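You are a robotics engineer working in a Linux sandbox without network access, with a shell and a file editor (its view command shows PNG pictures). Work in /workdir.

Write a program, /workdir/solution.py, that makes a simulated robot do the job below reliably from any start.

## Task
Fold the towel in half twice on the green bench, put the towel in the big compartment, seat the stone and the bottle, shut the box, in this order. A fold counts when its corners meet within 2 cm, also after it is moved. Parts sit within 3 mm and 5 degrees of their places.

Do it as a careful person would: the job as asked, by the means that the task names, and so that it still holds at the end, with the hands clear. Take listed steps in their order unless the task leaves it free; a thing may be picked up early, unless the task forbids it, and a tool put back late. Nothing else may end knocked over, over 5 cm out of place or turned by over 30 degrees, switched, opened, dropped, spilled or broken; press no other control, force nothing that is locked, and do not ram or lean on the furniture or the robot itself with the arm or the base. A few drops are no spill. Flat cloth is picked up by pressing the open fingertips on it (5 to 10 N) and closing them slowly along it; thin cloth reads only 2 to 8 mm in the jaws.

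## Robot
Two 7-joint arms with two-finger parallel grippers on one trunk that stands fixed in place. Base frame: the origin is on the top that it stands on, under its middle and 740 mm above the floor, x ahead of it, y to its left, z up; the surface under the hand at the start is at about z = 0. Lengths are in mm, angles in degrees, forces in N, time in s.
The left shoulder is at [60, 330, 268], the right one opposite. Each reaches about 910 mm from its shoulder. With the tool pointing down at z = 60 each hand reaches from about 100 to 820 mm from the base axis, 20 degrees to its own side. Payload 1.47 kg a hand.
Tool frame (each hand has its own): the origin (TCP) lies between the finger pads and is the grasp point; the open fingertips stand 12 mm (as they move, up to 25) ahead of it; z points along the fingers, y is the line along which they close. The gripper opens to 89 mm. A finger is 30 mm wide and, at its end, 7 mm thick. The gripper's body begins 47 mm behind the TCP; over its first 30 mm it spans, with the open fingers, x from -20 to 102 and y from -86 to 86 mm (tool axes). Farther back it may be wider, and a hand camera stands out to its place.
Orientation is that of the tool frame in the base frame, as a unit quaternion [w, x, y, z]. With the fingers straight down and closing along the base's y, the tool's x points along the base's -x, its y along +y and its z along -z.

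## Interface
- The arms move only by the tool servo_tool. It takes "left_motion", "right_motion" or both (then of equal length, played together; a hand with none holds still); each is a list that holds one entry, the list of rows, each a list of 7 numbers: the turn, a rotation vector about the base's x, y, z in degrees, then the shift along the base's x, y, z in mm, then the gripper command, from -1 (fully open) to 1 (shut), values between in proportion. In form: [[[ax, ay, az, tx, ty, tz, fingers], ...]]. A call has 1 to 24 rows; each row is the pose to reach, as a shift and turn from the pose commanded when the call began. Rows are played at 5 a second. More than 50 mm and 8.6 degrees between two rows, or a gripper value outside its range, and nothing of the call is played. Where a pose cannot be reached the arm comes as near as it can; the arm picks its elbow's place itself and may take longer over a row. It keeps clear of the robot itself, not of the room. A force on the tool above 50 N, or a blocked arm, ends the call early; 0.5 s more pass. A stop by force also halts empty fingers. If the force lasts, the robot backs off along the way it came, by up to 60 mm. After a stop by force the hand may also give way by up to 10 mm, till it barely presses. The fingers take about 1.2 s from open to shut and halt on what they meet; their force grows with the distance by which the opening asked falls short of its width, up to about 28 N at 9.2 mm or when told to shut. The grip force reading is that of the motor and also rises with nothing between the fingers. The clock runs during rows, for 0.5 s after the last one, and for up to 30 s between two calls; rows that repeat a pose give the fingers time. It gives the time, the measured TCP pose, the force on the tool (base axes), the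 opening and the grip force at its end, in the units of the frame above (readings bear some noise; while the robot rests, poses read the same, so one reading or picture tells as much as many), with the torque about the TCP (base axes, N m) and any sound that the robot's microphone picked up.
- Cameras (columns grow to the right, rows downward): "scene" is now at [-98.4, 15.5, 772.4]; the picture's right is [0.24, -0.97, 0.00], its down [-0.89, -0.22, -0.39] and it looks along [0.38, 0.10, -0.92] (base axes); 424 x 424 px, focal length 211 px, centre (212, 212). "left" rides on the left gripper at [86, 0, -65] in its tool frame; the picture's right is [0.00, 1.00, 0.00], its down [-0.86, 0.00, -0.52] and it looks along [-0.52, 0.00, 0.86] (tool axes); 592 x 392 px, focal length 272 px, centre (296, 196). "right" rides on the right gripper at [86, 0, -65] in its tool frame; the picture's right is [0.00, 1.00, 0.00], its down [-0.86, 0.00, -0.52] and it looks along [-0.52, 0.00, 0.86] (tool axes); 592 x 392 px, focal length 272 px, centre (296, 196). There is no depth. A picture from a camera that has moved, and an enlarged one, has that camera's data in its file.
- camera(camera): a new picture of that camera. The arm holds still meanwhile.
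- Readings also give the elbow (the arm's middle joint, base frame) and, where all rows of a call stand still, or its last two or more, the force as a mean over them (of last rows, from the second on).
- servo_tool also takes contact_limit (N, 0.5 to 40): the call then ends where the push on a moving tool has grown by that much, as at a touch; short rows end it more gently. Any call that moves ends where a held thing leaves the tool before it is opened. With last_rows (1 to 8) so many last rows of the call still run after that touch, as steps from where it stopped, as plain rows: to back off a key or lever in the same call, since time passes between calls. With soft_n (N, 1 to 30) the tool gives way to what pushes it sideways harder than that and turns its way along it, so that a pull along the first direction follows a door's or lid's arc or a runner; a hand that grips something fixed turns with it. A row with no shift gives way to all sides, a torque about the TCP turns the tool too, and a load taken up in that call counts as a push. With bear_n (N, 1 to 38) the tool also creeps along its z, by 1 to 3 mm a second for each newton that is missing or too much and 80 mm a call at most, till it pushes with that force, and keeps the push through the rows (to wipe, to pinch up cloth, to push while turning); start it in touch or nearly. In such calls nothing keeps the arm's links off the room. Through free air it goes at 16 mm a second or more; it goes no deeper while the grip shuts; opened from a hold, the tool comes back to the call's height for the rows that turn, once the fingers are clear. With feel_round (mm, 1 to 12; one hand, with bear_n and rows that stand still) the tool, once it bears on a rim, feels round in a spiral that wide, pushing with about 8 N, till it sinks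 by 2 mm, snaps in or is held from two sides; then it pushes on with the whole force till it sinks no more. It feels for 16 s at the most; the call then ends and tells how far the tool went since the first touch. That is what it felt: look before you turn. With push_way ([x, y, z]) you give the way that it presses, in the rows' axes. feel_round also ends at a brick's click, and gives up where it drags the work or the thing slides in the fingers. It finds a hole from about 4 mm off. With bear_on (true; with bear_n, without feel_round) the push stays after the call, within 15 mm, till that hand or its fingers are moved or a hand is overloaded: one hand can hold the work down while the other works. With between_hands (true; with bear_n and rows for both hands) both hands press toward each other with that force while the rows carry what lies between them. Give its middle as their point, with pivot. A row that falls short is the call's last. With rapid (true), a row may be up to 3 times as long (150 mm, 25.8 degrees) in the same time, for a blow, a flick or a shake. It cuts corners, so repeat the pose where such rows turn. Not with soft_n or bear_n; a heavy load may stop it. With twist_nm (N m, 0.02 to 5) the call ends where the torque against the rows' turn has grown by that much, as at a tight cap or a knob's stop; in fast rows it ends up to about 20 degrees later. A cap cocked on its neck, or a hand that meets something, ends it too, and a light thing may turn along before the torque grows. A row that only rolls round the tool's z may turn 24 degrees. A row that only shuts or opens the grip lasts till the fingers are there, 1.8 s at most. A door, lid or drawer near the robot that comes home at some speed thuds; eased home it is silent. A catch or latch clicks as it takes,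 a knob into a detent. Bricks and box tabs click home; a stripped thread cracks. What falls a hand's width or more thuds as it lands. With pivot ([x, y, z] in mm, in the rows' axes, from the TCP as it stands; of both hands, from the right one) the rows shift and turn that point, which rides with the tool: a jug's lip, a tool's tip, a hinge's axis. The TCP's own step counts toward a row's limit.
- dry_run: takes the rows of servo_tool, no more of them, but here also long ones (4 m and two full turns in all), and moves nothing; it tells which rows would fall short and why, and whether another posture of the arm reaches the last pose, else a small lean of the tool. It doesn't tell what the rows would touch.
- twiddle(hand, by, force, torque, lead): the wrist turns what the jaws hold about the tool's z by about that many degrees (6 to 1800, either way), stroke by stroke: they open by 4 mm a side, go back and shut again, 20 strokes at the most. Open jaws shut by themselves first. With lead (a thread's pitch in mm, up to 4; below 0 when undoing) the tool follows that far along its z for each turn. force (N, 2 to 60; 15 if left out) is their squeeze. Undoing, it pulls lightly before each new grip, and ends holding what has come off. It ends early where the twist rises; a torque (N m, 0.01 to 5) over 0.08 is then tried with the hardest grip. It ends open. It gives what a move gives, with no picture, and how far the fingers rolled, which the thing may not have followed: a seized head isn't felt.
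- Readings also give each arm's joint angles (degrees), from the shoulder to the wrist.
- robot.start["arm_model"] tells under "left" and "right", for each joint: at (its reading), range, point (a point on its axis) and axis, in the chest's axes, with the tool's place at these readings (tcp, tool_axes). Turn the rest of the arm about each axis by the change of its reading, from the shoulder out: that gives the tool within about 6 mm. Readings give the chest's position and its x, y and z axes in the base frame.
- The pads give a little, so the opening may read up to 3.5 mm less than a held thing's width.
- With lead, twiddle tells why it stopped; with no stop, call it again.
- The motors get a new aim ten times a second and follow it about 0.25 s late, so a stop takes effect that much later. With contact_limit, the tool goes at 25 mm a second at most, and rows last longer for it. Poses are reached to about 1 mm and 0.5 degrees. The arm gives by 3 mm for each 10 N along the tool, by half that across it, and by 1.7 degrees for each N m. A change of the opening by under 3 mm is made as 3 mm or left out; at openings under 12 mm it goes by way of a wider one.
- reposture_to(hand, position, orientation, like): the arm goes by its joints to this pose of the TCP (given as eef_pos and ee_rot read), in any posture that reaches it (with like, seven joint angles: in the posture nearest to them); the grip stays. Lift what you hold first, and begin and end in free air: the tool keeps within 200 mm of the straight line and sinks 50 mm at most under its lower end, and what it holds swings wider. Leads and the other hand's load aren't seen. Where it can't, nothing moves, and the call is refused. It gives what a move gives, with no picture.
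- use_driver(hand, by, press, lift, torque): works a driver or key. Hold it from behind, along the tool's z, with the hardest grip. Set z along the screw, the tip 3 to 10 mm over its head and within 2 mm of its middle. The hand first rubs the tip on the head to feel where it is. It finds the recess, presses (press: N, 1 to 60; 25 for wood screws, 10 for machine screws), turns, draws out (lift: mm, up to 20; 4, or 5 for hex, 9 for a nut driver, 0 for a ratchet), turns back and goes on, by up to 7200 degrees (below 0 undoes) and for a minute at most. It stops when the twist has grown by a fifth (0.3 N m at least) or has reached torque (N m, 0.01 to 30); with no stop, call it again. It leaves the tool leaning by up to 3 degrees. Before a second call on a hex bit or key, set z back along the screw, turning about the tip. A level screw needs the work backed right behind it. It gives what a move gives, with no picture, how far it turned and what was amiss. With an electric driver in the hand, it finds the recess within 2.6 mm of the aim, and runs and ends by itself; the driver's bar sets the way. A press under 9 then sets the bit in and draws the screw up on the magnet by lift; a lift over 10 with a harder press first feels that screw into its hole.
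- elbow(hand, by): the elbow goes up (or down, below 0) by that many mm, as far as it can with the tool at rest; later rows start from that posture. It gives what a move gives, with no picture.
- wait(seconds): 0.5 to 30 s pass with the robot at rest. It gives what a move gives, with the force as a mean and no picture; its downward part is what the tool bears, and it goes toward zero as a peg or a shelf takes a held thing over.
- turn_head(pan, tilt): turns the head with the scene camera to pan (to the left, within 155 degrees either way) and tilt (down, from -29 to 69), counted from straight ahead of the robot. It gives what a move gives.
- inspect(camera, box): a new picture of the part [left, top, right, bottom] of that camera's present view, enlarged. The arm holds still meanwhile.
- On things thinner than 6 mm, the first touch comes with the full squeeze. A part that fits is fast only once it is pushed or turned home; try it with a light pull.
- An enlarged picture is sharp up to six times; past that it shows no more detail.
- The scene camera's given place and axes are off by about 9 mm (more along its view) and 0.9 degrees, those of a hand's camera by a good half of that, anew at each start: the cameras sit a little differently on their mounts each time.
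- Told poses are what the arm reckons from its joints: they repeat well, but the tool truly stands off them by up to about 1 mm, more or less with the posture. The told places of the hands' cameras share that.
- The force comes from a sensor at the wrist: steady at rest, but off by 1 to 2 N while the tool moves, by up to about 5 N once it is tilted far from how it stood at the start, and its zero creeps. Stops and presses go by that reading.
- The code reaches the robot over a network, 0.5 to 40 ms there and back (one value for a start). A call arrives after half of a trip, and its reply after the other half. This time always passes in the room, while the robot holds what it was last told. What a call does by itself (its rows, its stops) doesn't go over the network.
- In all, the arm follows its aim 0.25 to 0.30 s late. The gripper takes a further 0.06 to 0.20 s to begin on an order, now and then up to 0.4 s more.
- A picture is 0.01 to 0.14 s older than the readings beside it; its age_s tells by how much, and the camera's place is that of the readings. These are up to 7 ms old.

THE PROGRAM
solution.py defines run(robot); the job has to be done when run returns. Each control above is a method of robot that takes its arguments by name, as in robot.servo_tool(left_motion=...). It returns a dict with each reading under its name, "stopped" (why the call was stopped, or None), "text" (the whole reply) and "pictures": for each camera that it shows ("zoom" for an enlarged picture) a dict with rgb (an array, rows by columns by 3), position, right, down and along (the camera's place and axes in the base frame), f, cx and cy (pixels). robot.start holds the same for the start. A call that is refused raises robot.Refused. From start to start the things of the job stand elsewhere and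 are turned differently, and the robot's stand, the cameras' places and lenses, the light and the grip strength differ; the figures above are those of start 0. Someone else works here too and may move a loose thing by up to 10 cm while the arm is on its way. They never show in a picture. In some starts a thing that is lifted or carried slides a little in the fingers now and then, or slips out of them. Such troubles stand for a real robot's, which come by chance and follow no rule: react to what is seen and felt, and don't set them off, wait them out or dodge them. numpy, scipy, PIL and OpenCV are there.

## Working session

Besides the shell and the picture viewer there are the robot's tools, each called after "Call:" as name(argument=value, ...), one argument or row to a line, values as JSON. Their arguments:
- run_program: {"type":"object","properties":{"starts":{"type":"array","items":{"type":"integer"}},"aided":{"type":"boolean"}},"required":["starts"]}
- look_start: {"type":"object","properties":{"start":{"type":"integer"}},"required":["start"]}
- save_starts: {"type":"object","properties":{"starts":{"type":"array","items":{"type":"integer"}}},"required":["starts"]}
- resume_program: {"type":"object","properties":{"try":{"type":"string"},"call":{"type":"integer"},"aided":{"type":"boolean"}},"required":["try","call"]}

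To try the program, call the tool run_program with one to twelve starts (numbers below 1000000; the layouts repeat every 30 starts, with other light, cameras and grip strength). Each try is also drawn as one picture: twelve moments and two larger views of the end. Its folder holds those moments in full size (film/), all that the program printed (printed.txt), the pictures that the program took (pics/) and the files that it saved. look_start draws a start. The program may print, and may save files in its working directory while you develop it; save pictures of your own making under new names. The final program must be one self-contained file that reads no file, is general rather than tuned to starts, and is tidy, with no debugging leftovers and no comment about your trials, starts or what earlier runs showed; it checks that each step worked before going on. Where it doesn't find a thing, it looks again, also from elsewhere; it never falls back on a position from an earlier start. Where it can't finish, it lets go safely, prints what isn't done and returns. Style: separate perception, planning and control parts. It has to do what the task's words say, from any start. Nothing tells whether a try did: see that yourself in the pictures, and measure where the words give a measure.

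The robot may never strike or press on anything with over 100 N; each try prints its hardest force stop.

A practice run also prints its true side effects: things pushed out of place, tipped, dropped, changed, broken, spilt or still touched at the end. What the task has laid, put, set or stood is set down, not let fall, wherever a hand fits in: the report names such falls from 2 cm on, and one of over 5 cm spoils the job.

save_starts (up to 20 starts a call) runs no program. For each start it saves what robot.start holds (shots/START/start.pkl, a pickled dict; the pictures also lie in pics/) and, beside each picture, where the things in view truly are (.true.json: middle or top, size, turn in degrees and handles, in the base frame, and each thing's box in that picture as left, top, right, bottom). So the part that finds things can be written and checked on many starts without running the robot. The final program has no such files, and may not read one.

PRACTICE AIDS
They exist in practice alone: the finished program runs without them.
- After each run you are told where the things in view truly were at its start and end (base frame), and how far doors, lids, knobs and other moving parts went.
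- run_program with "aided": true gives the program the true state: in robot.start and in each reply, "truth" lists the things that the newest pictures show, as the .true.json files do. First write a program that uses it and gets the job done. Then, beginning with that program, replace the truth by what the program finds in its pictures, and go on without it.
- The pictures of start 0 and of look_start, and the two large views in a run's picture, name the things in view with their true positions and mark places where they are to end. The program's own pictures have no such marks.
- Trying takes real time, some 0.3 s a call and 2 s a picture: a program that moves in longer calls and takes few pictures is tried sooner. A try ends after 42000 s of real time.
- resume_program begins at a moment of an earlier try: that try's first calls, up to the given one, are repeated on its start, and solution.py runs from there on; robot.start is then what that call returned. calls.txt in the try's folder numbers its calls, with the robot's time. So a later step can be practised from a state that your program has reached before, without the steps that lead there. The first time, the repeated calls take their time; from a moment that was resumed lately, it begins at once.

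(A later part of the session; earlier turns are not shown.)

```bash
cd /workdir && cat runs/116_start3/log.txt | sed 's/\.0\b//g; s/, /,/g' | cut -c1-170; cat dev/views.py; cat > dev/all.py <<'E'
from views import *
r=sys.argv[1]; ns=sorted(int(os.path.basename(f)[1:-4]) for f in glob.glob(f'/workdir/runs/{r}/v*.pkl')); lo,hi=(int(x) for x in sys.argv[2:4]) if len(sys.argv)>3 else (0,9999)
ims=[]
for n in ns:
    if lo<=n<=hi:
        v=load(f'/workdir/runs/{r}/v{n:03d}.pkl'); im=v.rgb.astype(np.uint8)
        if im.shape[1]>500: im=im[:,130:462]
        im=cv2.resize(im,(332,392)); cv2.putText(im,str(n),(3,14),0,0.5,(255,255,0)); ims.append(im)
save(ims,6)
E
cd dev && python3 all.py 116_start3
```

```text
[2 147s] TROUBLE a posture was refused: it found no way there; nothing moved
[3 147s] TROUBLE a posture was refused: it found no way there; nothing moved
[5 151s] SPIN first 0 [[291,176,286],[407,112,220],[416,156,378],[328,194,560]] [360.  149.6 585.3]
[7 153s] SPIN first 1 [[295,122,284],[422,150,219],[400,194,378],[303,156,559]] [360.2 149.3 584.7]
[9 156s] SPIN first 2 [[348,76,284],[404,193,219],[358,210,378],[320,101,557]] [359.9 149.5 584.7]
[11 158s] SPIN first 3 [[408,99,283],[367,208,219],[321,197,379],[378,85,556]] [360.  149.7 585.3]
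[13 161s] SPIN first 4 [[424,154,282],[326,199,219],[299,158,378],[421,120,551]] [360.3 150.1 584.8]
[15 164s] SPIN first 5 [[407,190,282],[291,141,221],[333,95,376],[424,171,553]] [360.  149.8 585.3]
[17 166s] SPIN first 6 [[362,207,280],[297,128,219],[365,73,377],[392,208,555]] [360.2 150.  584.7]
[19 169s] SPIN first 7 [[324,189,280],[319,107,219],[409,84,378],[340,213,553]] [360.1 149.9 585.2]
[20 169s] TOP first [[324,189,280],[319,108,219],[409,83,378],[339,213,553]]
[20 169s] widths [107.2  90.2  73.9  54.4  33.6   5.9  15.9   8.4] 5
[30 201s] TAKEN 16.39 1.6 [-6.6 -0.1  3.2]
[34 209s] HANDED 1.6 [ -4.1 -12.9  24.9  84.6   5.5 106.9 -73. ] [-27.8  -9.8   3.3  68.4   0.6 121.4 -63.2]
[37 215s] TROUBLE a posture was refused: it found no way there; nothing moved
[38 215s] TROUBLE a posture was refused: it found no way there; nothing moved
[40 220s] SPIN second 0 [[370,-107,292],[363,-146,582],[375,-200,321],[300,-174,174]] [ 360.  -150.   585.3]
[42 223s] SPIN second 1 [[339,-111,292],[359,-146,582],[405,-177,321],[331,-206,173]] [ 360.1 -150.3  585. ]
[44 226s] SPIN second 2 [[316,-135,293],[357,-148,583],[410,-136,322],[376,-210,173]] [ 360.4 -150.2  585.3]
[46 228s] SPIN second 3 [[319,-176,293],[357,-151,582],[383,-105,321],[417,-177,172]] [ 360.5 -150.1  584.9]
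[48 231s] SPIN second 4 [[364,-200,294],[358,-152,582],[337,-108,321],[418,-115,173]] [ 359.6 -149.9  585.1]
[50 234s] SPIN second 5 [[416,-132,292],[360,-152,582],[332,-165,316],[341,-84,171]] [ 359.8 -150.   584.8]
[52 236s] SPIN second 6 [[379,-95,291],[361,-150,582],[361,-177,312],[292,-130,170]] [ 359.9 -149.8  584.8]
[54 239s] SPIN second 7 [[307,-107,293],[360,-150,582],[385,-149,312],[325,-200,170]] [ 360.1 -149.5  584.9]
[55 239s] TOP second [[315,-105,292],[360,-150,582],[387,-155,312],[319,-199,170]]
from truth import *
import pickle,glob,sys,os
np.set_printoptions(precision=2,suppress=True,linewidth=200)
def load(f):
    d=pickle.load(open(f,'rb')); v=View(d['pic'],d['mount']); v.d=d
    v.truth={t['name']:t for t in d['truth'] or []}
    v.tool={h:Pose(np.array(p),np.array(a)) for h,(p,a,w) in d['tool'].items()}; v.width={h:w for h,(p,a,w) in d['tool'].items()}
    v.cam=d['cam']; v.file=f
    return v
def run_views(r):
    return [load(f) for f in sorted(glob.glob(f'/workdir/runs/{r}/v*.pkl'))]
def true_thing(v,n):
    t=v.truth.get(NAMES[n])
    return t and Thing(n,standing(t['centre'],t['yaw'],t['centre'][2]-t['size'][2]/2))
def save(ims,cols=3,out='/workdir/dev/m.png'):
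    h=max(i.shape[0] for i in ims); w=max(i.shape[1] for i in ims)
    ims=[np.pad(i,((0,h-i.shape[0]),(0,w-i.shape[1]),(0,0))) for i in ims]
    while len(ims)%cols: ims.append(np.zeros_like(ims[0]))
    cv2.imwrite(out,np.vstack([np.hstack(ims[i:i+cols]) for i in range(0,len(ims),cols)])[...,::-1])
```

View /workdir/dev/m.png

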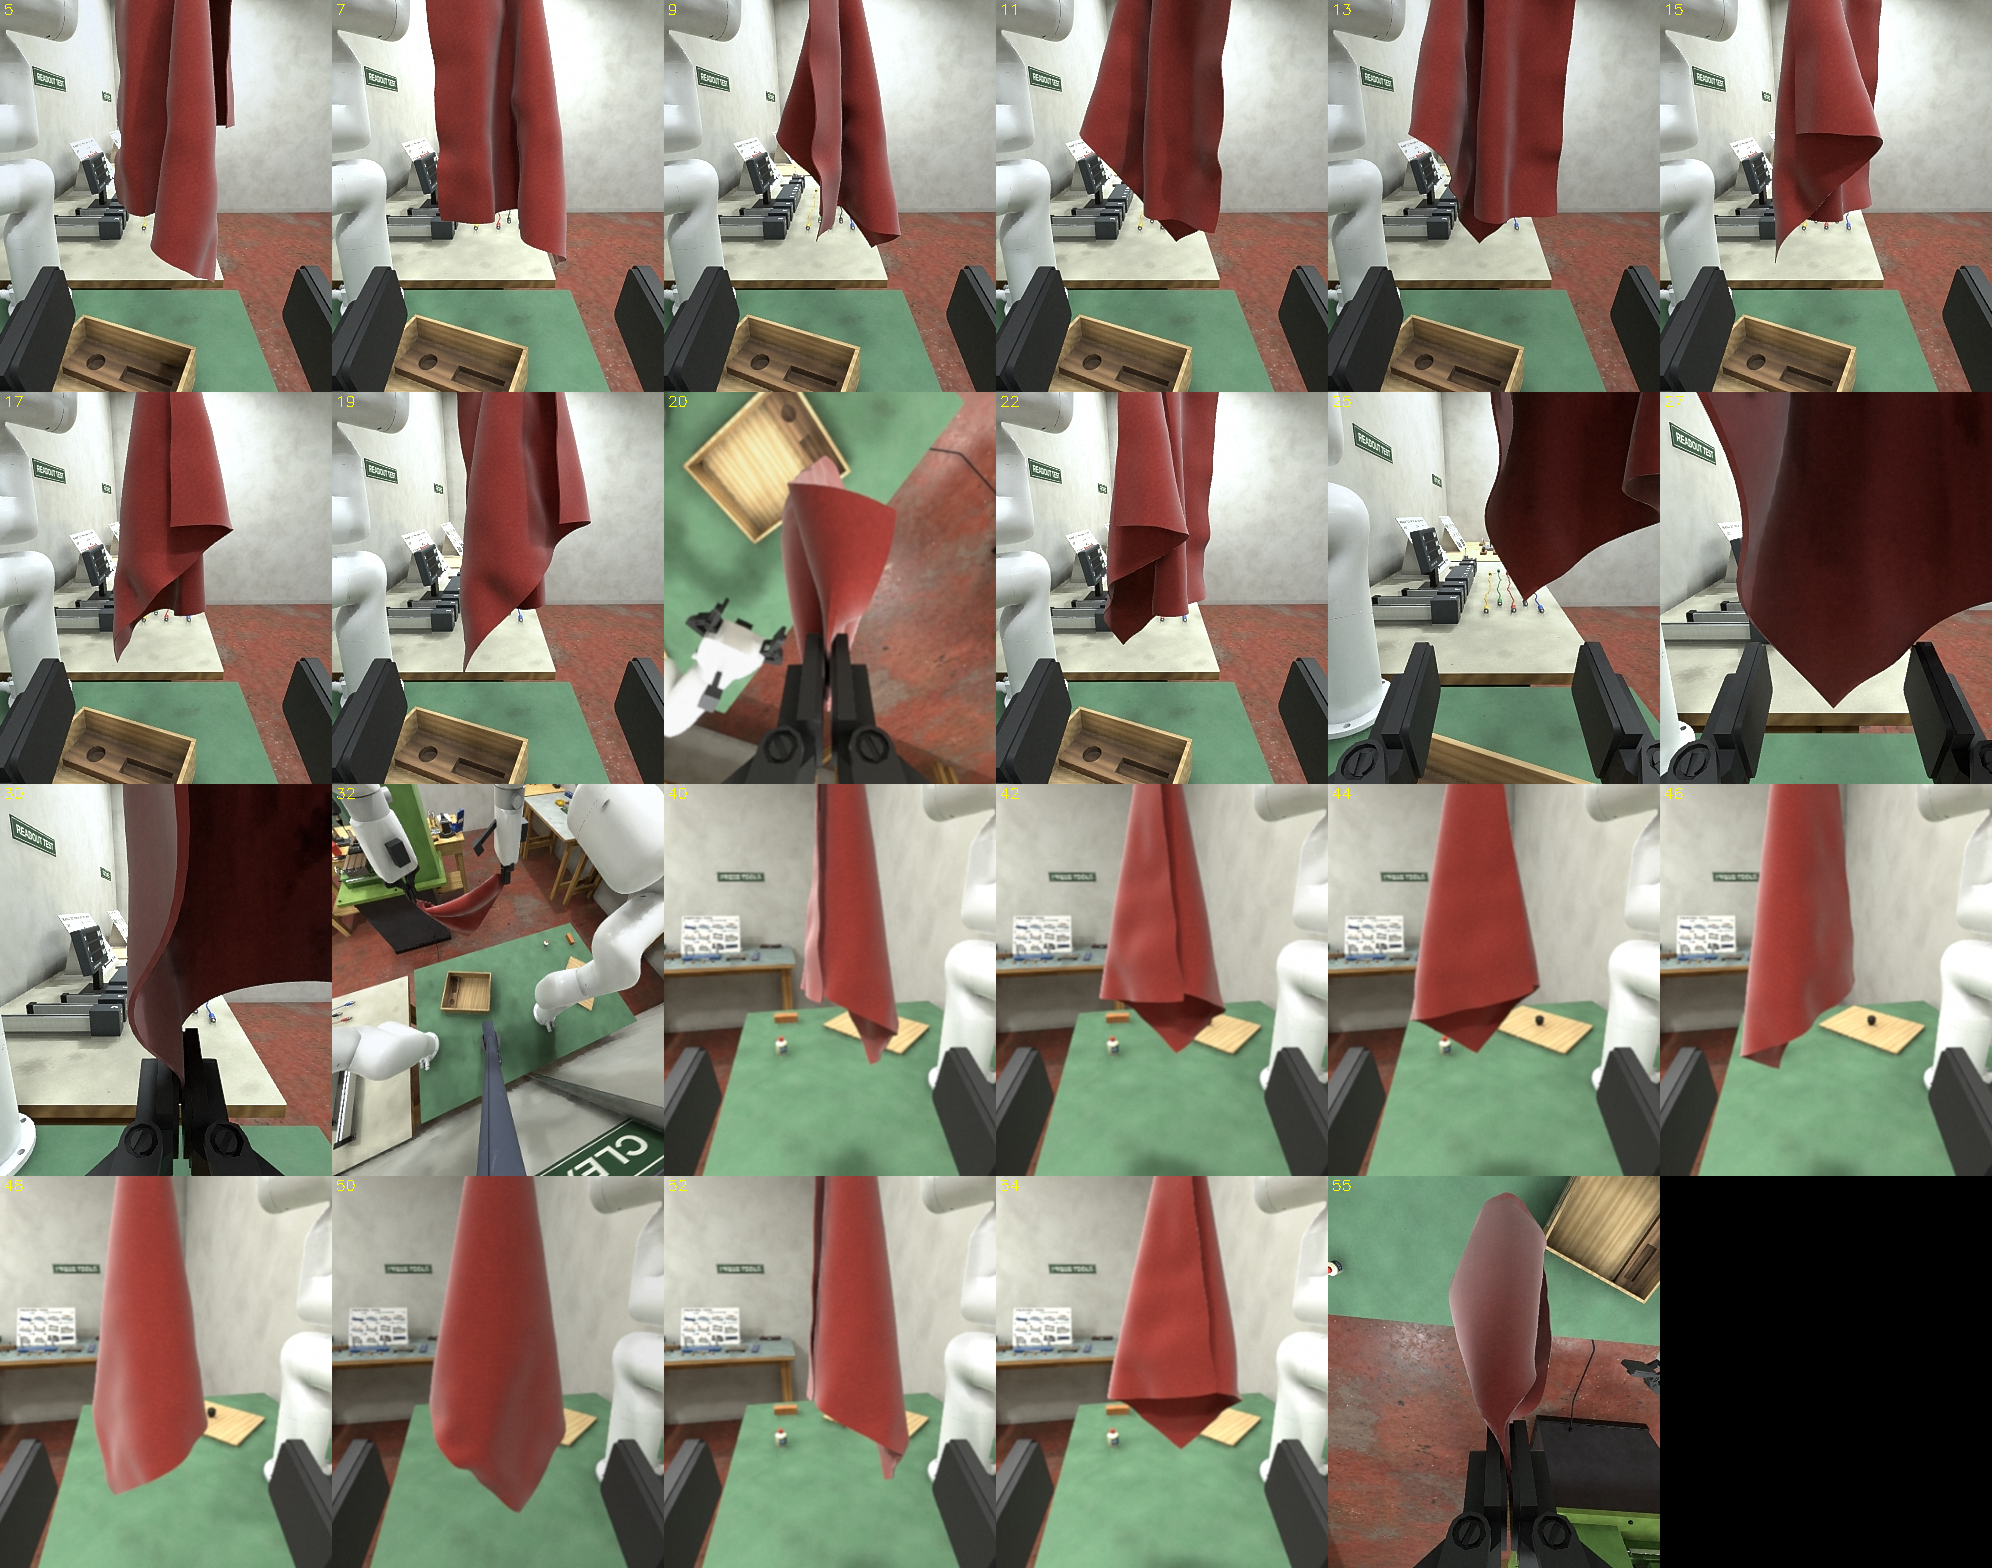

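```bash
cd /workdir && tail -n 2 runs/116_start3/calls.txt; cat > dev/e33.py <<'E'
def watch(place, taker, d=210, el=15, z=320.):
    place.arms.open(taker); h = hook(other(taker))
    place.arms.reposture(taker, upright_posture(taker, Pose(at_height(h[:2] - d * direction(AZ(taker)), z), level_axes(AZ(taker), el))))
def rel(place, holder):
    K = KK(); h = place.arms.pose(holder).point; return np.c_[heading(K - h), norm((K - h)[:, :2]), h[2] - K[:, 2]].round().astype(int).tolist()
def slow_spin(place, hand, by, rate=3.):
    arms = place.arms; a = arms.aim[hand]; n = max(int(abs(by) / rate), 16); t = np.linspace(0, 1, n + 1)[1:]; t = t - np.sin(2 * np.pi * t) / (2 * np.pi)
    arms.play({hand: [Pose(a.point, turn(2, by * p) @ a.axes) for p in t]}, lenient=True)
def take_wing(place, holder, taker, b, d):
    arms = place.arms; K = KK(); h = hook(holder); way = np.sign(wrap(heading(K[d] - h) - heading(K[b] - h)))
    for k in range(2):
        by = wrap(AZ(taker) - heading(KK()[b] - h) - 90 * way); q = arms.joints(holder)[6]
        if abs(q - by) > 172: by -= 360 * np.sign(by)
        if abs(by) > 10: slow_spin(place, holder, by)
        for j in range(4 if k == 0 else 1): arms.wait(0.7); place.eyes.look(taker); note('SWING', by, arms.joints(holder)[6], rel(place, holder))
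    tip = KK()[b]; ax = level_axes(AZ(taker), 0.); out = at_height(-way * left_of(direction(AZ(taker))), 0.)
    goal = Pose(tip + [0, 0, 14] - (tip_length(1.) - 27) * ax[:, 2], ax); arms.grip({taker: 60.})
    for p in (goal.shifted(-110 * ax[:, 2] + 40 * out), goal.shifted(-50 * ax[:, 2] + 8 * out), goal.shifted(8 * out + 5 * ax[:, 2])):
        arms.move({taker: p}, step=12. if norm(p.point - arms.aim[taker].point) < 90 else 40., settle=1); place.eyes.look(taker); note('AT', arms.pose(taker).inward(KK()[b]))
    arms.play({taker: straight(arms.aim[taker], goal, count=8) + [goal] * 3}, {taker: np.r_[np.linspace(53, 0, 8), 0, 0, 0]}); place.eyes.look(taker)
    note('TAKEN', arms.width(taker), arms.pose(taker).inward(KK()[b]))
def run(robot):
    try:
        place, _ = restore(robot, '115_start3/s080.pkl'); arms = place.arms; holder, taker = 'right', 'left'; arms.opening[holder] = 0.
        for j in range(6): arms.wait(0.5); place.eyes.look(taker); note('SWING', rel(place, holder))
        take_wing(place, holder, taker, 0, 2)
    except Exception: print(traceback.format_exc()[-300:])
E
python3 dev/build.py dev/tail.py dev/res.py dev/e31.py dev/e33.py
```

```text
132 239.1 s camera
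133 239.3 s camera
```

Call:
resume_program(
  try="116_start3",
  call=133,
  aided=true,
)

```text
start 3: the program ran to its end; ended at 271 s after 34 calls; force stops 0; side effects: shop towel is still touched; picture: runs/117_start3/film.png
truly, at the start (base frame, mm): towel middle [317.0, -187.0, 16.0], its own corners [[339.0, -185.0, 1.0], [356.0, -121.0, 7.0], [337.0, -122.0, 7.0], [261.0, -284.0, 1.0]], 29% lying open; green bench top [196.0, -212.0, 0.0], turned 95.0 degrees; big compartment top [252.0, 51.0, 6.0], turned -15.0 degrees; cleaning kit box middle [260.0, 81.0, 31.0], turned -15.0 degrees; oilstone middle [355.0, -324.0, 13.0], turned -89.0 degrees; dropper bottle middle [453.0, -502.0, 23.0], turned -139.0 degrees; kit box lid middle [170.0, -620.0, 20.0], turned -135.0 degrees
truly, at the end (base frame, mm): towel middle [362.0, -134.0, 368.0], its own corners [[357.0, -193.0, 291.0], [360.0, -149.0, 583.0], [340.0, -113.0, 311.0], [374.0, -116.0, 168.0]], 13% lying open; green bench top [196.0, -212.0, 0.0], turned 95.0 degrees; big compartment top [252.0, 51.0, 6.0], turned -15.0 degrees; cleaning kit box middle [260.0, 81.0, 31.0], turned -15.0 degrees; oilstone middle [453.0, -695.0, 13.0], turned -179.0 degrees; dropper bottle middle [453.0, -502.0, 23.0], turned -139.0 degrees; kit box lid middle [170.0, -620.0, 20.0], turned -135.0 degrees
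```

```bash
cd /workdir; ls; ls dev src; tail -50 runs/117_start3/log.txt | cut -c1-250
```

```text
dev
pics
runs
shots
solution.py
src
src_v1
src_v2
start0
dev:
__pycache__
air0.py
all.py
bite.py
bite2.py
build.py
calib.py
calib2.py
calib3.py
calib4.py
cat.py
chk.py
cloth.py
colors.py
course9.pkl
cu.py
data
e1.py
e10.py
e11.py
e12.py
e2.py
e20.py
e21.py
e22.py
e23.py
e24.py
e3.py
e30.py
e31.py
e32.py
e33.py
e4.py
e5.py
e6.py
e7.py
e8.py
e9.py
ed.py
edge1.py
fake.py
feas.py
fl.py
heap.py
iklog.pkl
iktest.py
last.sh
lg.sh
lib.py
logs.sh
m.png
m1.png
m2.png
maps.png
maps.py
maps2.py
mont.py
p1.py
p2.py
queue.json
res.py
rigid.py
sc1.py
seen.py
show.py
side.py
space.py
st1.py
st2.py
st3.py
stow.py
survey.py
survey0.png
survey1.png
t1.py
t2.py
t3.py
t4.py
t5.py
t6.py
tail.py
towels.png
truth.py
tw0.py
tw1.py
tw2.py
views.py
x1.py
xl2.py
xlib.py

src:
a_head.py
b_view.py
c_edges.py
d_towel.py
e_arm.py
f_route.py
g_parts.py
g_strokes.py
h_control.py
i_parts.py
j_folder.py
[2 236s] SWING [[116, 56, 294], [0, 2, 2], [-44, 26, 272], [-148, 70, 414]]
[4 238s] SWING [[110, 53, 294], [0, 2, 2], [-50, 29, 272], [-154, 70, 413]]
[6 239s] SWING [[107, 52, 294], [0, 2, 2], [-51, 30, 271], [-151, 66, 414]]
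[8 240s] SWING [[117, 55, 294], [0, 2, 2], [-38, 27, 271], [-141, 64, 414]]
[10 241s] SWING [[105, 53, 294], [0, 2, 2], [-54, 30, 271], [-157, 68, 414]]
[12 242s] SWING [[112, 54, 294], [0, 2, 2], [-47, 29, 271], [-148, 66, 414]]
[16 252s] SWING -116.8 -43.5 [[-23, 52, 294], [90, 1, 2], [173, 33, 273], [78, 67, 415]]
[18 254s] SWING -116.8 -43.5 [[-13, 54, 294], [90, 1, 2], [-176, 31, 273], [87, 66, 415]]
[20 255s] SWING -116.8 -43.5 [[-9, 56, 294], [90, 1, 2], [-170, 29, 273], [90, 66, 415]]
[22 256s] SWING -116.8 -43.5 [[-15, 54, 294], [90, 1, 2], [-178, 31, 273], [84, 66, 415]]
[25 261s] SWING 10.07 -53.2 [[8, 58, 293], [98, 1, 2], [-150, 29, 273], [106, 65, 415]]
[28 264s] AT [-16.4  46.  128.6]
[30 266s] AT [-12.2  10.3  84.3]
[32 268s] AT [-14.1  66.4  52.8]
[34 271s] TAKEN 0.0 [-15.1  56.2  53.2]
```

```bash
cd /workdir; wc -l src/*; cat dev/e31.py dev/e33.py
```

```text
   250 src/a_head.py
   103 src/b_view.py
   285 src/c_edges.py
   161 src/d_towel.py
   142 src/e_arm.py
    99 src/f_route.py
   142 src/g_parts.py
   542 src/g_strokes.py
   370 src/h_control.py
   191 src/i_parts.py
   305 src/j_folder.py
  2590 total
def level_axes(az, el, roll=0.): return tool_axes(az + 180, 90 + el) @ turn(2, roll)
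def SG(hand): return 1 if hand == 'left' else -1
def hook(hand, z=585.): return np.array([360., 150. * SG(hand), z])
def AZ(taker): return -95. * SG(taker)
def spin(place, hand, by, settle=3):
    arms = place.arms; a = arms.aim[hand]; n = max(int(abs(by) / 7) + 1, 2); t = np.linspace(0, 1, n + 1)[1:]
    arms.play({hand: [Pose(a.point, turn(2, by * p) @ a.axes) for p in [*t, *[1] * settle]]}, lenient=True)
def hang_up(place, holder, wrist=0.):
    q = upright_posture(holder, Pose(hook(holder), tool_axes(180))); q[6] = wrist; place.arms.reposture(holder, q)
def watch(place, taker, z=260.):
    place.arms.open(taker); h = hook(other(taker)); q = upright_posture(taker, Pose(at_height(h[:2] - 280 * direction(AZ(taker)), z), level_axes(AZ(taker), 28)))
    place.go(taker, q)
def turntable(place, holder, taker, n, step, tag):
    out = []
    for k in range(n):
        if k: spin(place, holder, step)
        v = place.eyes.look(taker); out.append((v, place.arms.aim[holder], KK())); note('SPIN', tag, k, KK().tolist(), place.arms.pose(holder).point)
    place.eyes.look(holder); note('TOP', tag, KK().tolist())
    return out
def take_lowest(place, holder, taker, shots):
    arms = place.arms; ws = []
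    for v, pose, K in shots:
        tip = K[K[:, 2].argmin()]; line = tip + [0, 0, 25] + np.arange(-60, 61)[:, None] * v.pose.axes[:, 0]; ws.append(v.sample(v.material('towel'), v.project(line)).sum())
    k = int(np.argmin(ws[-4:])) + len(ws) - 4; note('widths', np.array(ws), k); spin(place, holder, 45. * (k - len(ws) + 1), 5)
    place.eyes.look(taker); K = KK(); tip = K[K[:, 2].argmin()]; el = float(np.clip((tip[2] - 160) / 3.6, 0, 38)); ax = level_axes(AZ(taker), el)
    goal = Pose(tip + [0, 0, 9] - (tip_length(1.) - 14) * ax[:, 2], ax); arms.grip({taker: 60.})
    arms.move({taker: goal.shifted(-70 * ax[:, 2])}, settle=1); place.eyes.look(taker); K = KK(); tip2 = K[K[:, 2].argmin()]; goal = goal.shifted(tip2 - tip)
    arms.move({taker: goal}, step=20., settle=1); place.eyes.look(taker); arms.grip({taker: 0.}, rows=8); arms.grip({taker: 0.}, rows=2); place.eyes.look(taker)
    K = KK(); note('TAKEN', el, arms.width(taker), arms.pose(taker).inward(K[K[:, 2].argmin()]))
    L = norm(arms.pose(holder).point - tip) - 25; ahead = at_height(direction(AZ(taker)), 0.)
    mid = np.array([380., 0., 480.]); R = L - 30
    a, b = arms.aim[taker], arms.aim[holder]; P, Q = [], []
    for t in np.linspace(0, 1, 21)[1:]:
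        axes = level_axes(AZ(taker), el + (-90 - el) * t); p = (1 - t) * a.outward([0, 0, 12]) + t * (mid - R / 2 * ahead)
        P.append(Pose(p - 12 * axes[:, 2], axes)); r = L - 30 * min(1, 4 * t)
        Q.append(Pose(p + r * (np.cos(t * np.pi / 2) * UP + np.sin(t * np.pi / 2) * ahead) + 24 * UP + (1 - t) * (b.point - tip) * [1, 1, 0], b.axes))
    arms.play({taker: P, holder: Q}, lenient=True); place.eyes.look('scene')
    arms.grip({holder: 80.}, rows=4); arms.shift(holder, 60 * UP + 40 * ahead); note('HANDED', arms.width(taker), arms.joints(taker), arms.joints(holder))
def run(robot):
    place = _S['place'] = Workplace(Spy(robot)); arms = place.arms
    try:
        place.survey(); packer = Packer(place); f = Folder(place, packer); T = place.find_towel()
        course, approach = f._choose([h for h in unfolding_holds(T, []) if not h.stroke.span]); f._take_hold(course, approach); f._glide(course.carry[1:2], 32.)
        holder = f.hands[0]; taker = other(holder); place.towel = None; keep(place)
        hang_up(place, holder, 155.); watch(place, taker); keep(place)
        shots = turntable(place, holder, taker, 8, 45., 'first'); take_lowest(place, holder, taker, shots)
        holder, taker = taker, holder; hang_up(place, holder, 155.); watch(place, taker); keep(place); turntable(place, holder, taker, 8, 45., 'second'); print('done')
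    except Exception: print(traceback.format_exc()[-300:])
def watch(place, taker, d=210, el=15, z=320.):
    place.arms.open(taker); h = hook(other(taker))
    place.arms.reposture(taker, upright_posture(taker, Pose(at_height(h[:2] - d * direction(AZ(taker)), z), level_axes(AZ(taker), el))))
def rel(place, holder):
    K = KK(); h = place.arms.pose(holder).point; return np.c_[heading(K - h), norm((K - h)[:, :2]), h[2] - K[:, 2]].round().astype(int).tolist()
def slow_spin(place, hand, by, rate=3.):
    arms = place.arms; a = arms.aim[hand]; n = max(int(abs(by) / rate), 16); t = np.linspace(0, 1, n + 1)[1:]; t = t - np.sin(2 * np.pi * t) / (2 * np.pi)
    arms.play({hand: [Pose(a.point, turn(2, by * p) @ a.axes) for p in t]}, lenient=True)
def take_wing(place, holder, taker, b, d):
    arms = place.arms; K = KK(); h = hook(holder); way = np.sign(wrap(heading(K[d] - h) - heading(K[b] - h)))
    for k in range(2):
        by = wrap(AZ(taker) - heading(KK()[b] - h) - 90 * way); q = arms.joints(holder)[6]
        if abs(q - by) > 172: by -= 360 * np.sign(by)
        if abs(by) > 10: slow_spin(place, holder, by)
        for j in range(4 if k == 0 else 1): arms.wait(0.7); place.eyes.look(taker); note('SWING', by, arms.joints(holder)[6], rel(place, holder))
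    tip = KK()[b]; ax = level_axes(AZ(taker), 0.); out = at_height(-way * left_of(direction(AZ(taker))), 0.)
    goal = Pose(tip + [0, 0, 14] - (tip_length(1.) - 27) * ax[:, 2], ax); arms.grip({taker: 60.})
    for p in (goal.shifted(-110 * ax[:, 2] + 40 * out), goal.shifted(-50 * ax[:, 2] + 8 * out), goal.shifted(8 * out + 5 * ax[:, 2])):
        arms.move({taker: p}, step=12. if norm(p.point - arms.aim[taker].point) < 90 else 40., settle=1); place.eyes.look(taker); note('AT', arms.pose(taker).inward(KK()[b]))
    arms.play({taker: straight(arms.aim[taker], goal, count=8) + [goal] * 3}, {taker: np.r_[np.linspace(53, 0, 8), 0, 0, 0]}); place.eyes.look(taker)
    note('TAKEN', arms.width(taker), arms.pose(taker).inward(KK()[b]))
def run(robot):
    try:
        place, _ = restore(robot, '115_start3/s080.pkl'); arms = place.arms; holder, taker = 'right', 'left'; arms.opening[holder] = 0.
        for j in range(6): arms.wait(0.5); place.eyes.look(taker); note('SWING', rel(place, holder))
        take_wing(place, holder, taker, 0, 2)
    except Exception: print(traceback.format_exc()[-300:])
```

```bash
cd /workdir; cat src/j_folder.py
```

```text
class Folder:
    """Handles the towel. `stroke` is the last one that laid it down, at the frame `station`."""

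    def __init__(self, place, packer):
        self.place, self.arms, self.eyes, self.packer = place, place.arms, place.eyes, packer
        self.planner = StrokePlanner(place.room, place.things["box"])
        self.stance = self.state = self.stroke = self.station = self.middle = None
        self.failed_bites, self.shifts_made = [], 0

    @property
    def hands(self):
        return [jaw.hand for jaw in self.stance]

    @property
    def joints(self):
        return {hand: self.arms.joints(hand) for hand in self.hands}

    @property
    def span(self):
        return norm(self.state[0, :2] - self.state[-1, :2])

    @property
    def holding(self):
        return [self.arms.opening[hand] < 1 and self.arms.width(hand) > 0.8 for hand in self.hands]

    @property
    def loose(self):
        return {name: thing.prism for name, thing in self.place.things.items() if name in SEATS}

    def _check_grip(self):
        if not all(self.holding):
            raise Trouble("the towel is not in the fingers")

    def _see(self, hand):
        return Towel([self.eyes.look(hand)], self.place.bench)

    def _play(self, states, openings=None, **options):
        openings = [self.arms.opening[self.hands[0]]] * len(states) if openings is None else openings
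        paths = {jaw.hand: [jaw.pose(state[index], max(opening, 3.0)) for state, opening in zip(states, openings)]
                 for index, jaw in enumerate(self.stance)}
        touched = self.arms.play(paths, dict.fromkeys(paths, openings), lenient=True, **options)
        self.state = states[-1].copy()
        return touched

    def _glide(self, states, step, settle=0, **options):
        return self._play([*glide([self.state, *states], step), *[states[-1]] * settle], **options)

    def _at_height(self, height):
        return np.c_[self.state[:, :3], np.full(len(self.state), height), self.state[:, 4]]

    def _tip_height(self):
        return self.arms.pose(self.hands[0]).outward([0, 0, tip_length(0.0)])[2]

    def _choose(self, holds):
        """The best course for one of the holds, with the loose things taken out of its way."""
        place = self.place
        covered = [name for name, prism in self.loose.items() if place.towel.depth_inside(prism.centre) > 0]
        spots = self.failed_bites + [self.loose[name].centre for name in covered] * 3
        holds = [replace(hold, cost=hold.cost + 25 * sum(norm(bite[:2] - spot) < 35 for bite in hold.bites for spot in spots))
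                 for hold in holds]
        for course in self.planner.courses(holds, place.towel, self.loose, self.shifts_made):
            approach = plan_approach(course, place.room.without(*SEATS))
            if approach:
                for name in SEATS:
                    if name not in covered:
                        self._clear(name, course)
                return course, approach
        raise Trouble("the hands do not get at the towel")

    def _clear(self, name, course):
        place = self.place
        berth = BERTH[name] if course.stroke.kind in ("spread", "halve") else BERTH[name] / 4
        for _ in range(6):
            if name not in place.things or course.sweeps(place.towel, place.things[name].prism.lattice(15)).min() > berth:
                return
            with contextlib.suppress(Trouble):
                place.measure(name)
                self.packer.put_aside(name, lambda thing: plan_parking(thing, course, place.towel, place.room))

    def _touch(self, frames, rub):
        """Brings the fingertips down on the cloth. Returns the force and the moment on the first hand just before."""
        self._glide([rub.state(frames, rub.first, 44.0)], 20.0, settle=3)
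        idle = self.arms.load(self.hands[0])
        self._glide([rub.state(frames, rub.first)], 6.0, contact_limit=6.0)
        tips = [self.arms.pose(jaw.hand).point - jaw.pose(state, rub.first).point for jaw, state in zip(self.stance, self.state)]
        if np.max(tips, axis=0)[2] > 14:
            raise Trouble("the fingers met something under the towel")
        return idle

    def _level(self, frames, rub, idle):
        """Tilts a jaw till both of its fingers press. Returns the rub with that tilt."""
        for _ in range(4):
            self._play([rub.state(frames, rub.first, 2.0)] * 4, bear_n=rub.force)
            force, moment = self.arms.load(self.hands[0]) - idle
            moment = moment + np.cross(tip_length(rub.first) * UP, force)
            on_heel = moment[:2] @ left_of(direction(frames[0, 2])) / max(force[2], 2.0) / (rub.first / 2 + 3.5)
            note("level", rub.trim, on_heel, force[2])
            if abs(on_heel) < 0.4:
                break
            rub = replace(rub, trim=rub.trim - np.degrees(0.6 * np.clip(on_heel, -1.2, 1.2) / (rub.first + 7)))
        return rub

    def _rub(self, frames, rub):
        self._play([rub.state(frames, opening) for opening in rub.openings], rub.openings, bear_n=rub.force)

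    def _take_hold(self, course, approach):
        arms, place, rub, frames = self.arms, self.place, BITES[course.stroke.kind], course.carry[0][:, :3]
        place.rest(other(approach[0][0]))
        place.rise(approach[0][0])
        arms.grip({hand: rub.first for hand, _ in approach})
        for hand, joints in approach:
            place.go(hand, joints)
        self.stance, self.state = course.stance, course.carry[0] + [0, 0, 0, 75.0, 0]
        arms.move({jaw.hand: jaw.pose(state, rub.first) for jaw, state in zip(self.stance, self.state)}, step=20.0)
        idle = self._touch(frames, rub)
        if not place.towel.is_seen_by(self.eyes.look(self.hands[0])):
            raise Trouble("the towel is not where it was")
        if course.stroke is not SHIFT:
            self._rub(frames, self._level(frames, rub, idle) if course.stroke.kind in ("flip", "stow") else rub)
            self._play([self.state] * 3)
            note("bitten", [(arms.width(hand), arms.reply[hand + "_gripper_force"]) for hand in self.hands])
            self._check_grip()
            if max(map(arms.width, self.hands)) > 20:
                raise Trouble("the fingers hold more than cloth")

    def _slide(self, course):
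        """Slides the towel over the bench."""
        start = course.carry[0][0, :3]
        self._play([self._at_height(2.0)] * 3, bear_n=6.0)
        self._glide(course.lay, 12.0, settle=1, bear_n=6.0)
        self.middle = moved(np.r_[self.place.towel.prism.centre, 0.0], start, course.station)[:2]
        self.station = self.stroke and moved(self.station, start, course.station)
        self.shifts_made += 1

    def _stretch(self, most):
        """Draws the jaws apart till the edge is taut. Returns their span, or 0 if it stays slack."""
        start, room = self.state, self.planner.room
        spans = np.arange(most, self.span, -12.0)
        span = next((span for span in spans if way_margin(self.stance, self.joints, [start, widened(start, span)], room) > 0), None)
        if span is None or not self._glide([widened(start, span)], 1.8, contact_limit=3.0):
            return 0.0
        tips = [self.arms.pose(hand).outward([0, 0, tip_length(3.0)])[:2] for hand in self.hands]
        self.state = widened(start, norm(tips[0] - tips[1]) - 2.0)
        self.arms.move({jaw.hand: jaw.pose(state) for jaw, state in zip(self.stance, self.state)}, lenient=True)
        return norm(tips[0] - tips[1])

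    def _release(self, stroke):
        """Opens the jaws, rising so that a tilted one does not dig in, and lifts them off."""
        (opening, back), parts = stroke.release, np.linspace(0, 1, 7)[1:]
        rise = np.abs(np.sin(np.radians(self.state[:, 4:]))) * (opening / 2, 0.0)
        self._play([np.c_[placed(self.state, -back * part), self.state[:, 3:] + rise * part] for part in parts], opening * parts)
        self._glide([self._at_height(70.0)], 15.0)

    def _lift(self, course):
        """Lifts what was bitten; lays it back if a layer of a folded towel stays behind."""
        if course.stroke.kind in ("flip", "stow"):
            bite = course.carry[0][0, :3]
            way = course.carry[1:12] if course.stroke is not STOW else [STOW.state(bite, *key) for key in ((28.0, 12.0), (85.0, 80.0))]
            self._glide(way, 32.0, settle=2)
            patch = Rect(bite[:2], bite[2], (16.0, 16.0)).lattice(4)
            behind = share_of(self.eyes.look(self.hands[0]), "towel", at_height(patch, 1.0))
            tw(f"peeled {behind:.2f}", bite)
            if behind > 0.5:
                self._glide(way[::-1], 24.0)
                self._play([BITES[course.stroke.kind].state(bite[None], opening, 10.0) for opening in range(0, 56, 11)], range(0, 56, 11))
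                raise Trouble("a layer of the towel stayed behind")
        self._glide(course.carry[12 if course.stroke.kind == "flip" else 1:], 32.0, settle=2)

    def _spread(self, course):
        """Draws the hanging towel out over the bench, at a station that suits the span that it is held by."""
        widths = sorted(SPANS, key=lambda width: abs(width - self.span)) if self.span and all(self.holding) else ()
        for width, (length, to_and_fro) in itertools.product(widths, ((325.0, True), (325.0, False), (240.0, False))):
            stroke = spreading(width, course.stroke.side, length, to_and_fro and width == FULL_SPAN)
            onward = self.planner.onward(stroke, self.stance, [self.state], self.joints, min(self.span, width + 28), self.loose, dread=12.0)
            if onward:
                course = onward
                self._glide(course.carry[1:], 32.0, settle=2)
                break
        else:
            self._glide([course.carry[-1]], 32.0)
        self._glide([widened(state, self.span) for state in course.lay], 20.0, settle=1)
        self._check_grip()
        self._release(course.stroke)
        return course.stroke, course.station

    def _halve(self, course):
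        """Lays the lower half on the bench and, if its corners lie flat, the held edge on its edge."""
        station, hanging = course.station, self.state
        for _ in range(2):
            self._glide([widened(state, self.span) for state in course.lay[:-1]], 24.0, settle=1)
            self._check_grip()
            left, right = (self._see(hand).corner_near(tips[:2], tips[2], 75.0) for hand, tips in zip(self.hands, HALVE.tips(station)))
            note("resting", [corner and (corner.point, round(corner.merit, 2)) for corner in (left, right)]); tw("resting", station)
            if left and right and norm(right.point - left.point) > TOWEL_SIDE - 22:
                station = np.r_[(left.point + right.point) / 2, station[2] + wrap(heading(left_of(right.point - left.point)) - station[2])]
                tw("aim", station)
                along, height = HALVE.way[-1]
                self._glide([widened(HALVE.state(station, *key), self.span) for key in ((along + 15, height + 28), (along, height))], 14.0, settle=1)
                self._check_grip()
                self._release(HALVE)
                return HALVE, station
            self._glide([hanging], 32.0, settle=2)
        return self._spread(course)

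    def _hover(self, frame, rub):
        self._glide([rub.state(frame[None], rub.first, 60.0)], 30.0)
        self._play([self.state], [rub.first])

    def _feel(self, frame):
        """Pats a spot with the shut fingertips. Returns the height at which they come to rest."""
        self._hover(frame, PAT)
        self._touch(frame[None], PAT)
        self._play([self._at_height(self._tip_height())] * 5, bear_n=PAT.force)
        height = self._tip_height()
        self._glide([self._at_height(60.0)], 30.0)
        return height

    def _flip(self, course):
        """Lays the held end on the other one, following that if it slides, and wipes it flat."""
        stroke, hand = course.stroke, self.hands[0]
        self._check_grip()
        tips = self._see(hand).square_corner(*stroke.tips(course.station))
        station = placed(np.r_[tips[:2], course.station[2]], -stroke.length)
        along, height, tilt = stroke.way[-1]
        self._glide([stroke.state(station, along - 15, height + 28, tilt)], 14.0)
        for _ in range(3):
            self._glide([stroke.state(station, along, height, tilt)], 14.0, settle=1)
            self._check_grip()
            slid = -self._see(hand).edge_ahead(placed(station, stroke.length, *stroke.offsets, 180.0), 60.0)
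            tw(f"landed {slid:.0f}", placed(station, stroke.length))
            if slid < 3.0:
                break
            station = placed(station, min(slid, 20.0))
        self._release(stroke)
        self._hover(placed(station, stroke.length - 85.0, 45.0 * stroke.side), WIPE)
        self.eyes.look(hand); tw("released", placed(station, stroke.length))
        frames = self.state[:, :3]
        self._touch(frames, WIPE)
        self._rub(frames, WIPE)
        self._glide([self._at_height(80.0)], 20.0)
        station = placed(np.r_[self._see(hand).square_corner(tips)[:2], station[2]], -stroke.length)
        tw("wiped", placed(station, stroke.length))
        heights = [self._feel(placed(station, stroke.length + 7 - depth, (depth - 15) * stroke.side)) for depth in (22.0, 16.0, -12.0)]
        self.eyes.look(hand); tw(f"felt {np.subtract(heights, heights[-1])}", placed(station, stroke.length))
        return stroke, station

    def _stow(self, course):
        self._glide(course.lay, 20.0, settle=1)
        self._check_grip()
        self._release(STOW)
        self.eyes.look(self.hands[0]); tw("released", course.station)
        heights = [self._feel(placed(course.station, -along)) for along in (0.0, 55.0, 72.0, 84.0)]
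        self.eyes.look(self.hands[0]); tw(f"felt {np.array(heights)}", course.station)
        return STOW, course.station

    def _lay(self, course):
        """Lays the hanging towel down. Returns the stroke that was made and the frame at which it was."""
        taut_span = self._stretch(FULL_SPAN + 19) if self.span and all(self.holding) else 0.0
        note("span", taut_span)
        if course.stroke is HALVE and taut_span > FULL_SPAN - 11:
            return self._halve(course)
        return {"flip": self._flip, "stow": self._stow}.get(course.stroke.kind, self._spread)(course)

    def let_go(self):
        """Opens the fingers close over whatever is under them and takes the hands up."""
        arms = self.arms
        if not self.stance:
            return
        for hand in itertools.compress(self.hands, self.holding):
            if arms.aim[hand].point[2] > 60:
                with contextlib.suppress(Trouble):
                    arms.move({hand: arms.aim[hand].at(50.0)}, step=10.0, lenient=True, contact_limit=6.0)
        hands, self.stance = self.hands, None
        if min(arms.opening[hand] for hand in hands) < 30:
            arms.grip(dict.fromkeys(hands, 56.0), rows=4)
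        middle = np.mean([arms.aim[hand].point for hand in hands], axis=0)
        with contextlib.suppress(Trouble):
            arms.move({hand: arms.aim[hand].shifted(max(100 - middle[2], 1.0) * UP) for hand in hands}, step=20.0, lenient=True)
            arms.move({hand: arms.aim[hand].shifted(25 * UP + 20 * unit(arms.aim[hand].point - middle)) for hand in hands}, lenient=True)

    def find_holds(self):
        """Looks at the towel. Returns the holds that take it further: to the next fold if the last one is good."""
        near, self.middle = self.middle, None
        towel = self.place.find_towel(near)
        holds = folded_holds(towel, self.stroke, self.station) if self.stroke and self.stroke.kind in ("halve", "flip") else []
        return holds or unfolding_holds(towel, self.stroke.tips(self.station) if self.stroke else [])

    def make(self, holds):
        """Makes the stroke of the best of these holds, or slides the towel to where it can be made."""
        course, approach = self._choose(holds)
        note("COURSE", course.stroke, course.stance, course.cost, course.carry[0][:, :3].round().tolist(), course.station)
        self.failed_bites += list(course.carry[0][:, :2])
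        try:
            self._take_hold(course, approach)
            if course.stroke is SHIFT:
                self._slide(course)
            else:
                self._lift(course)
                self.stroke, self.station = self._lay(course)
                self.middle, self.shifts_made = self.stroke.middle(self.station), 0
            self.failed_bites = []
        finally:
            self.let_go()
```

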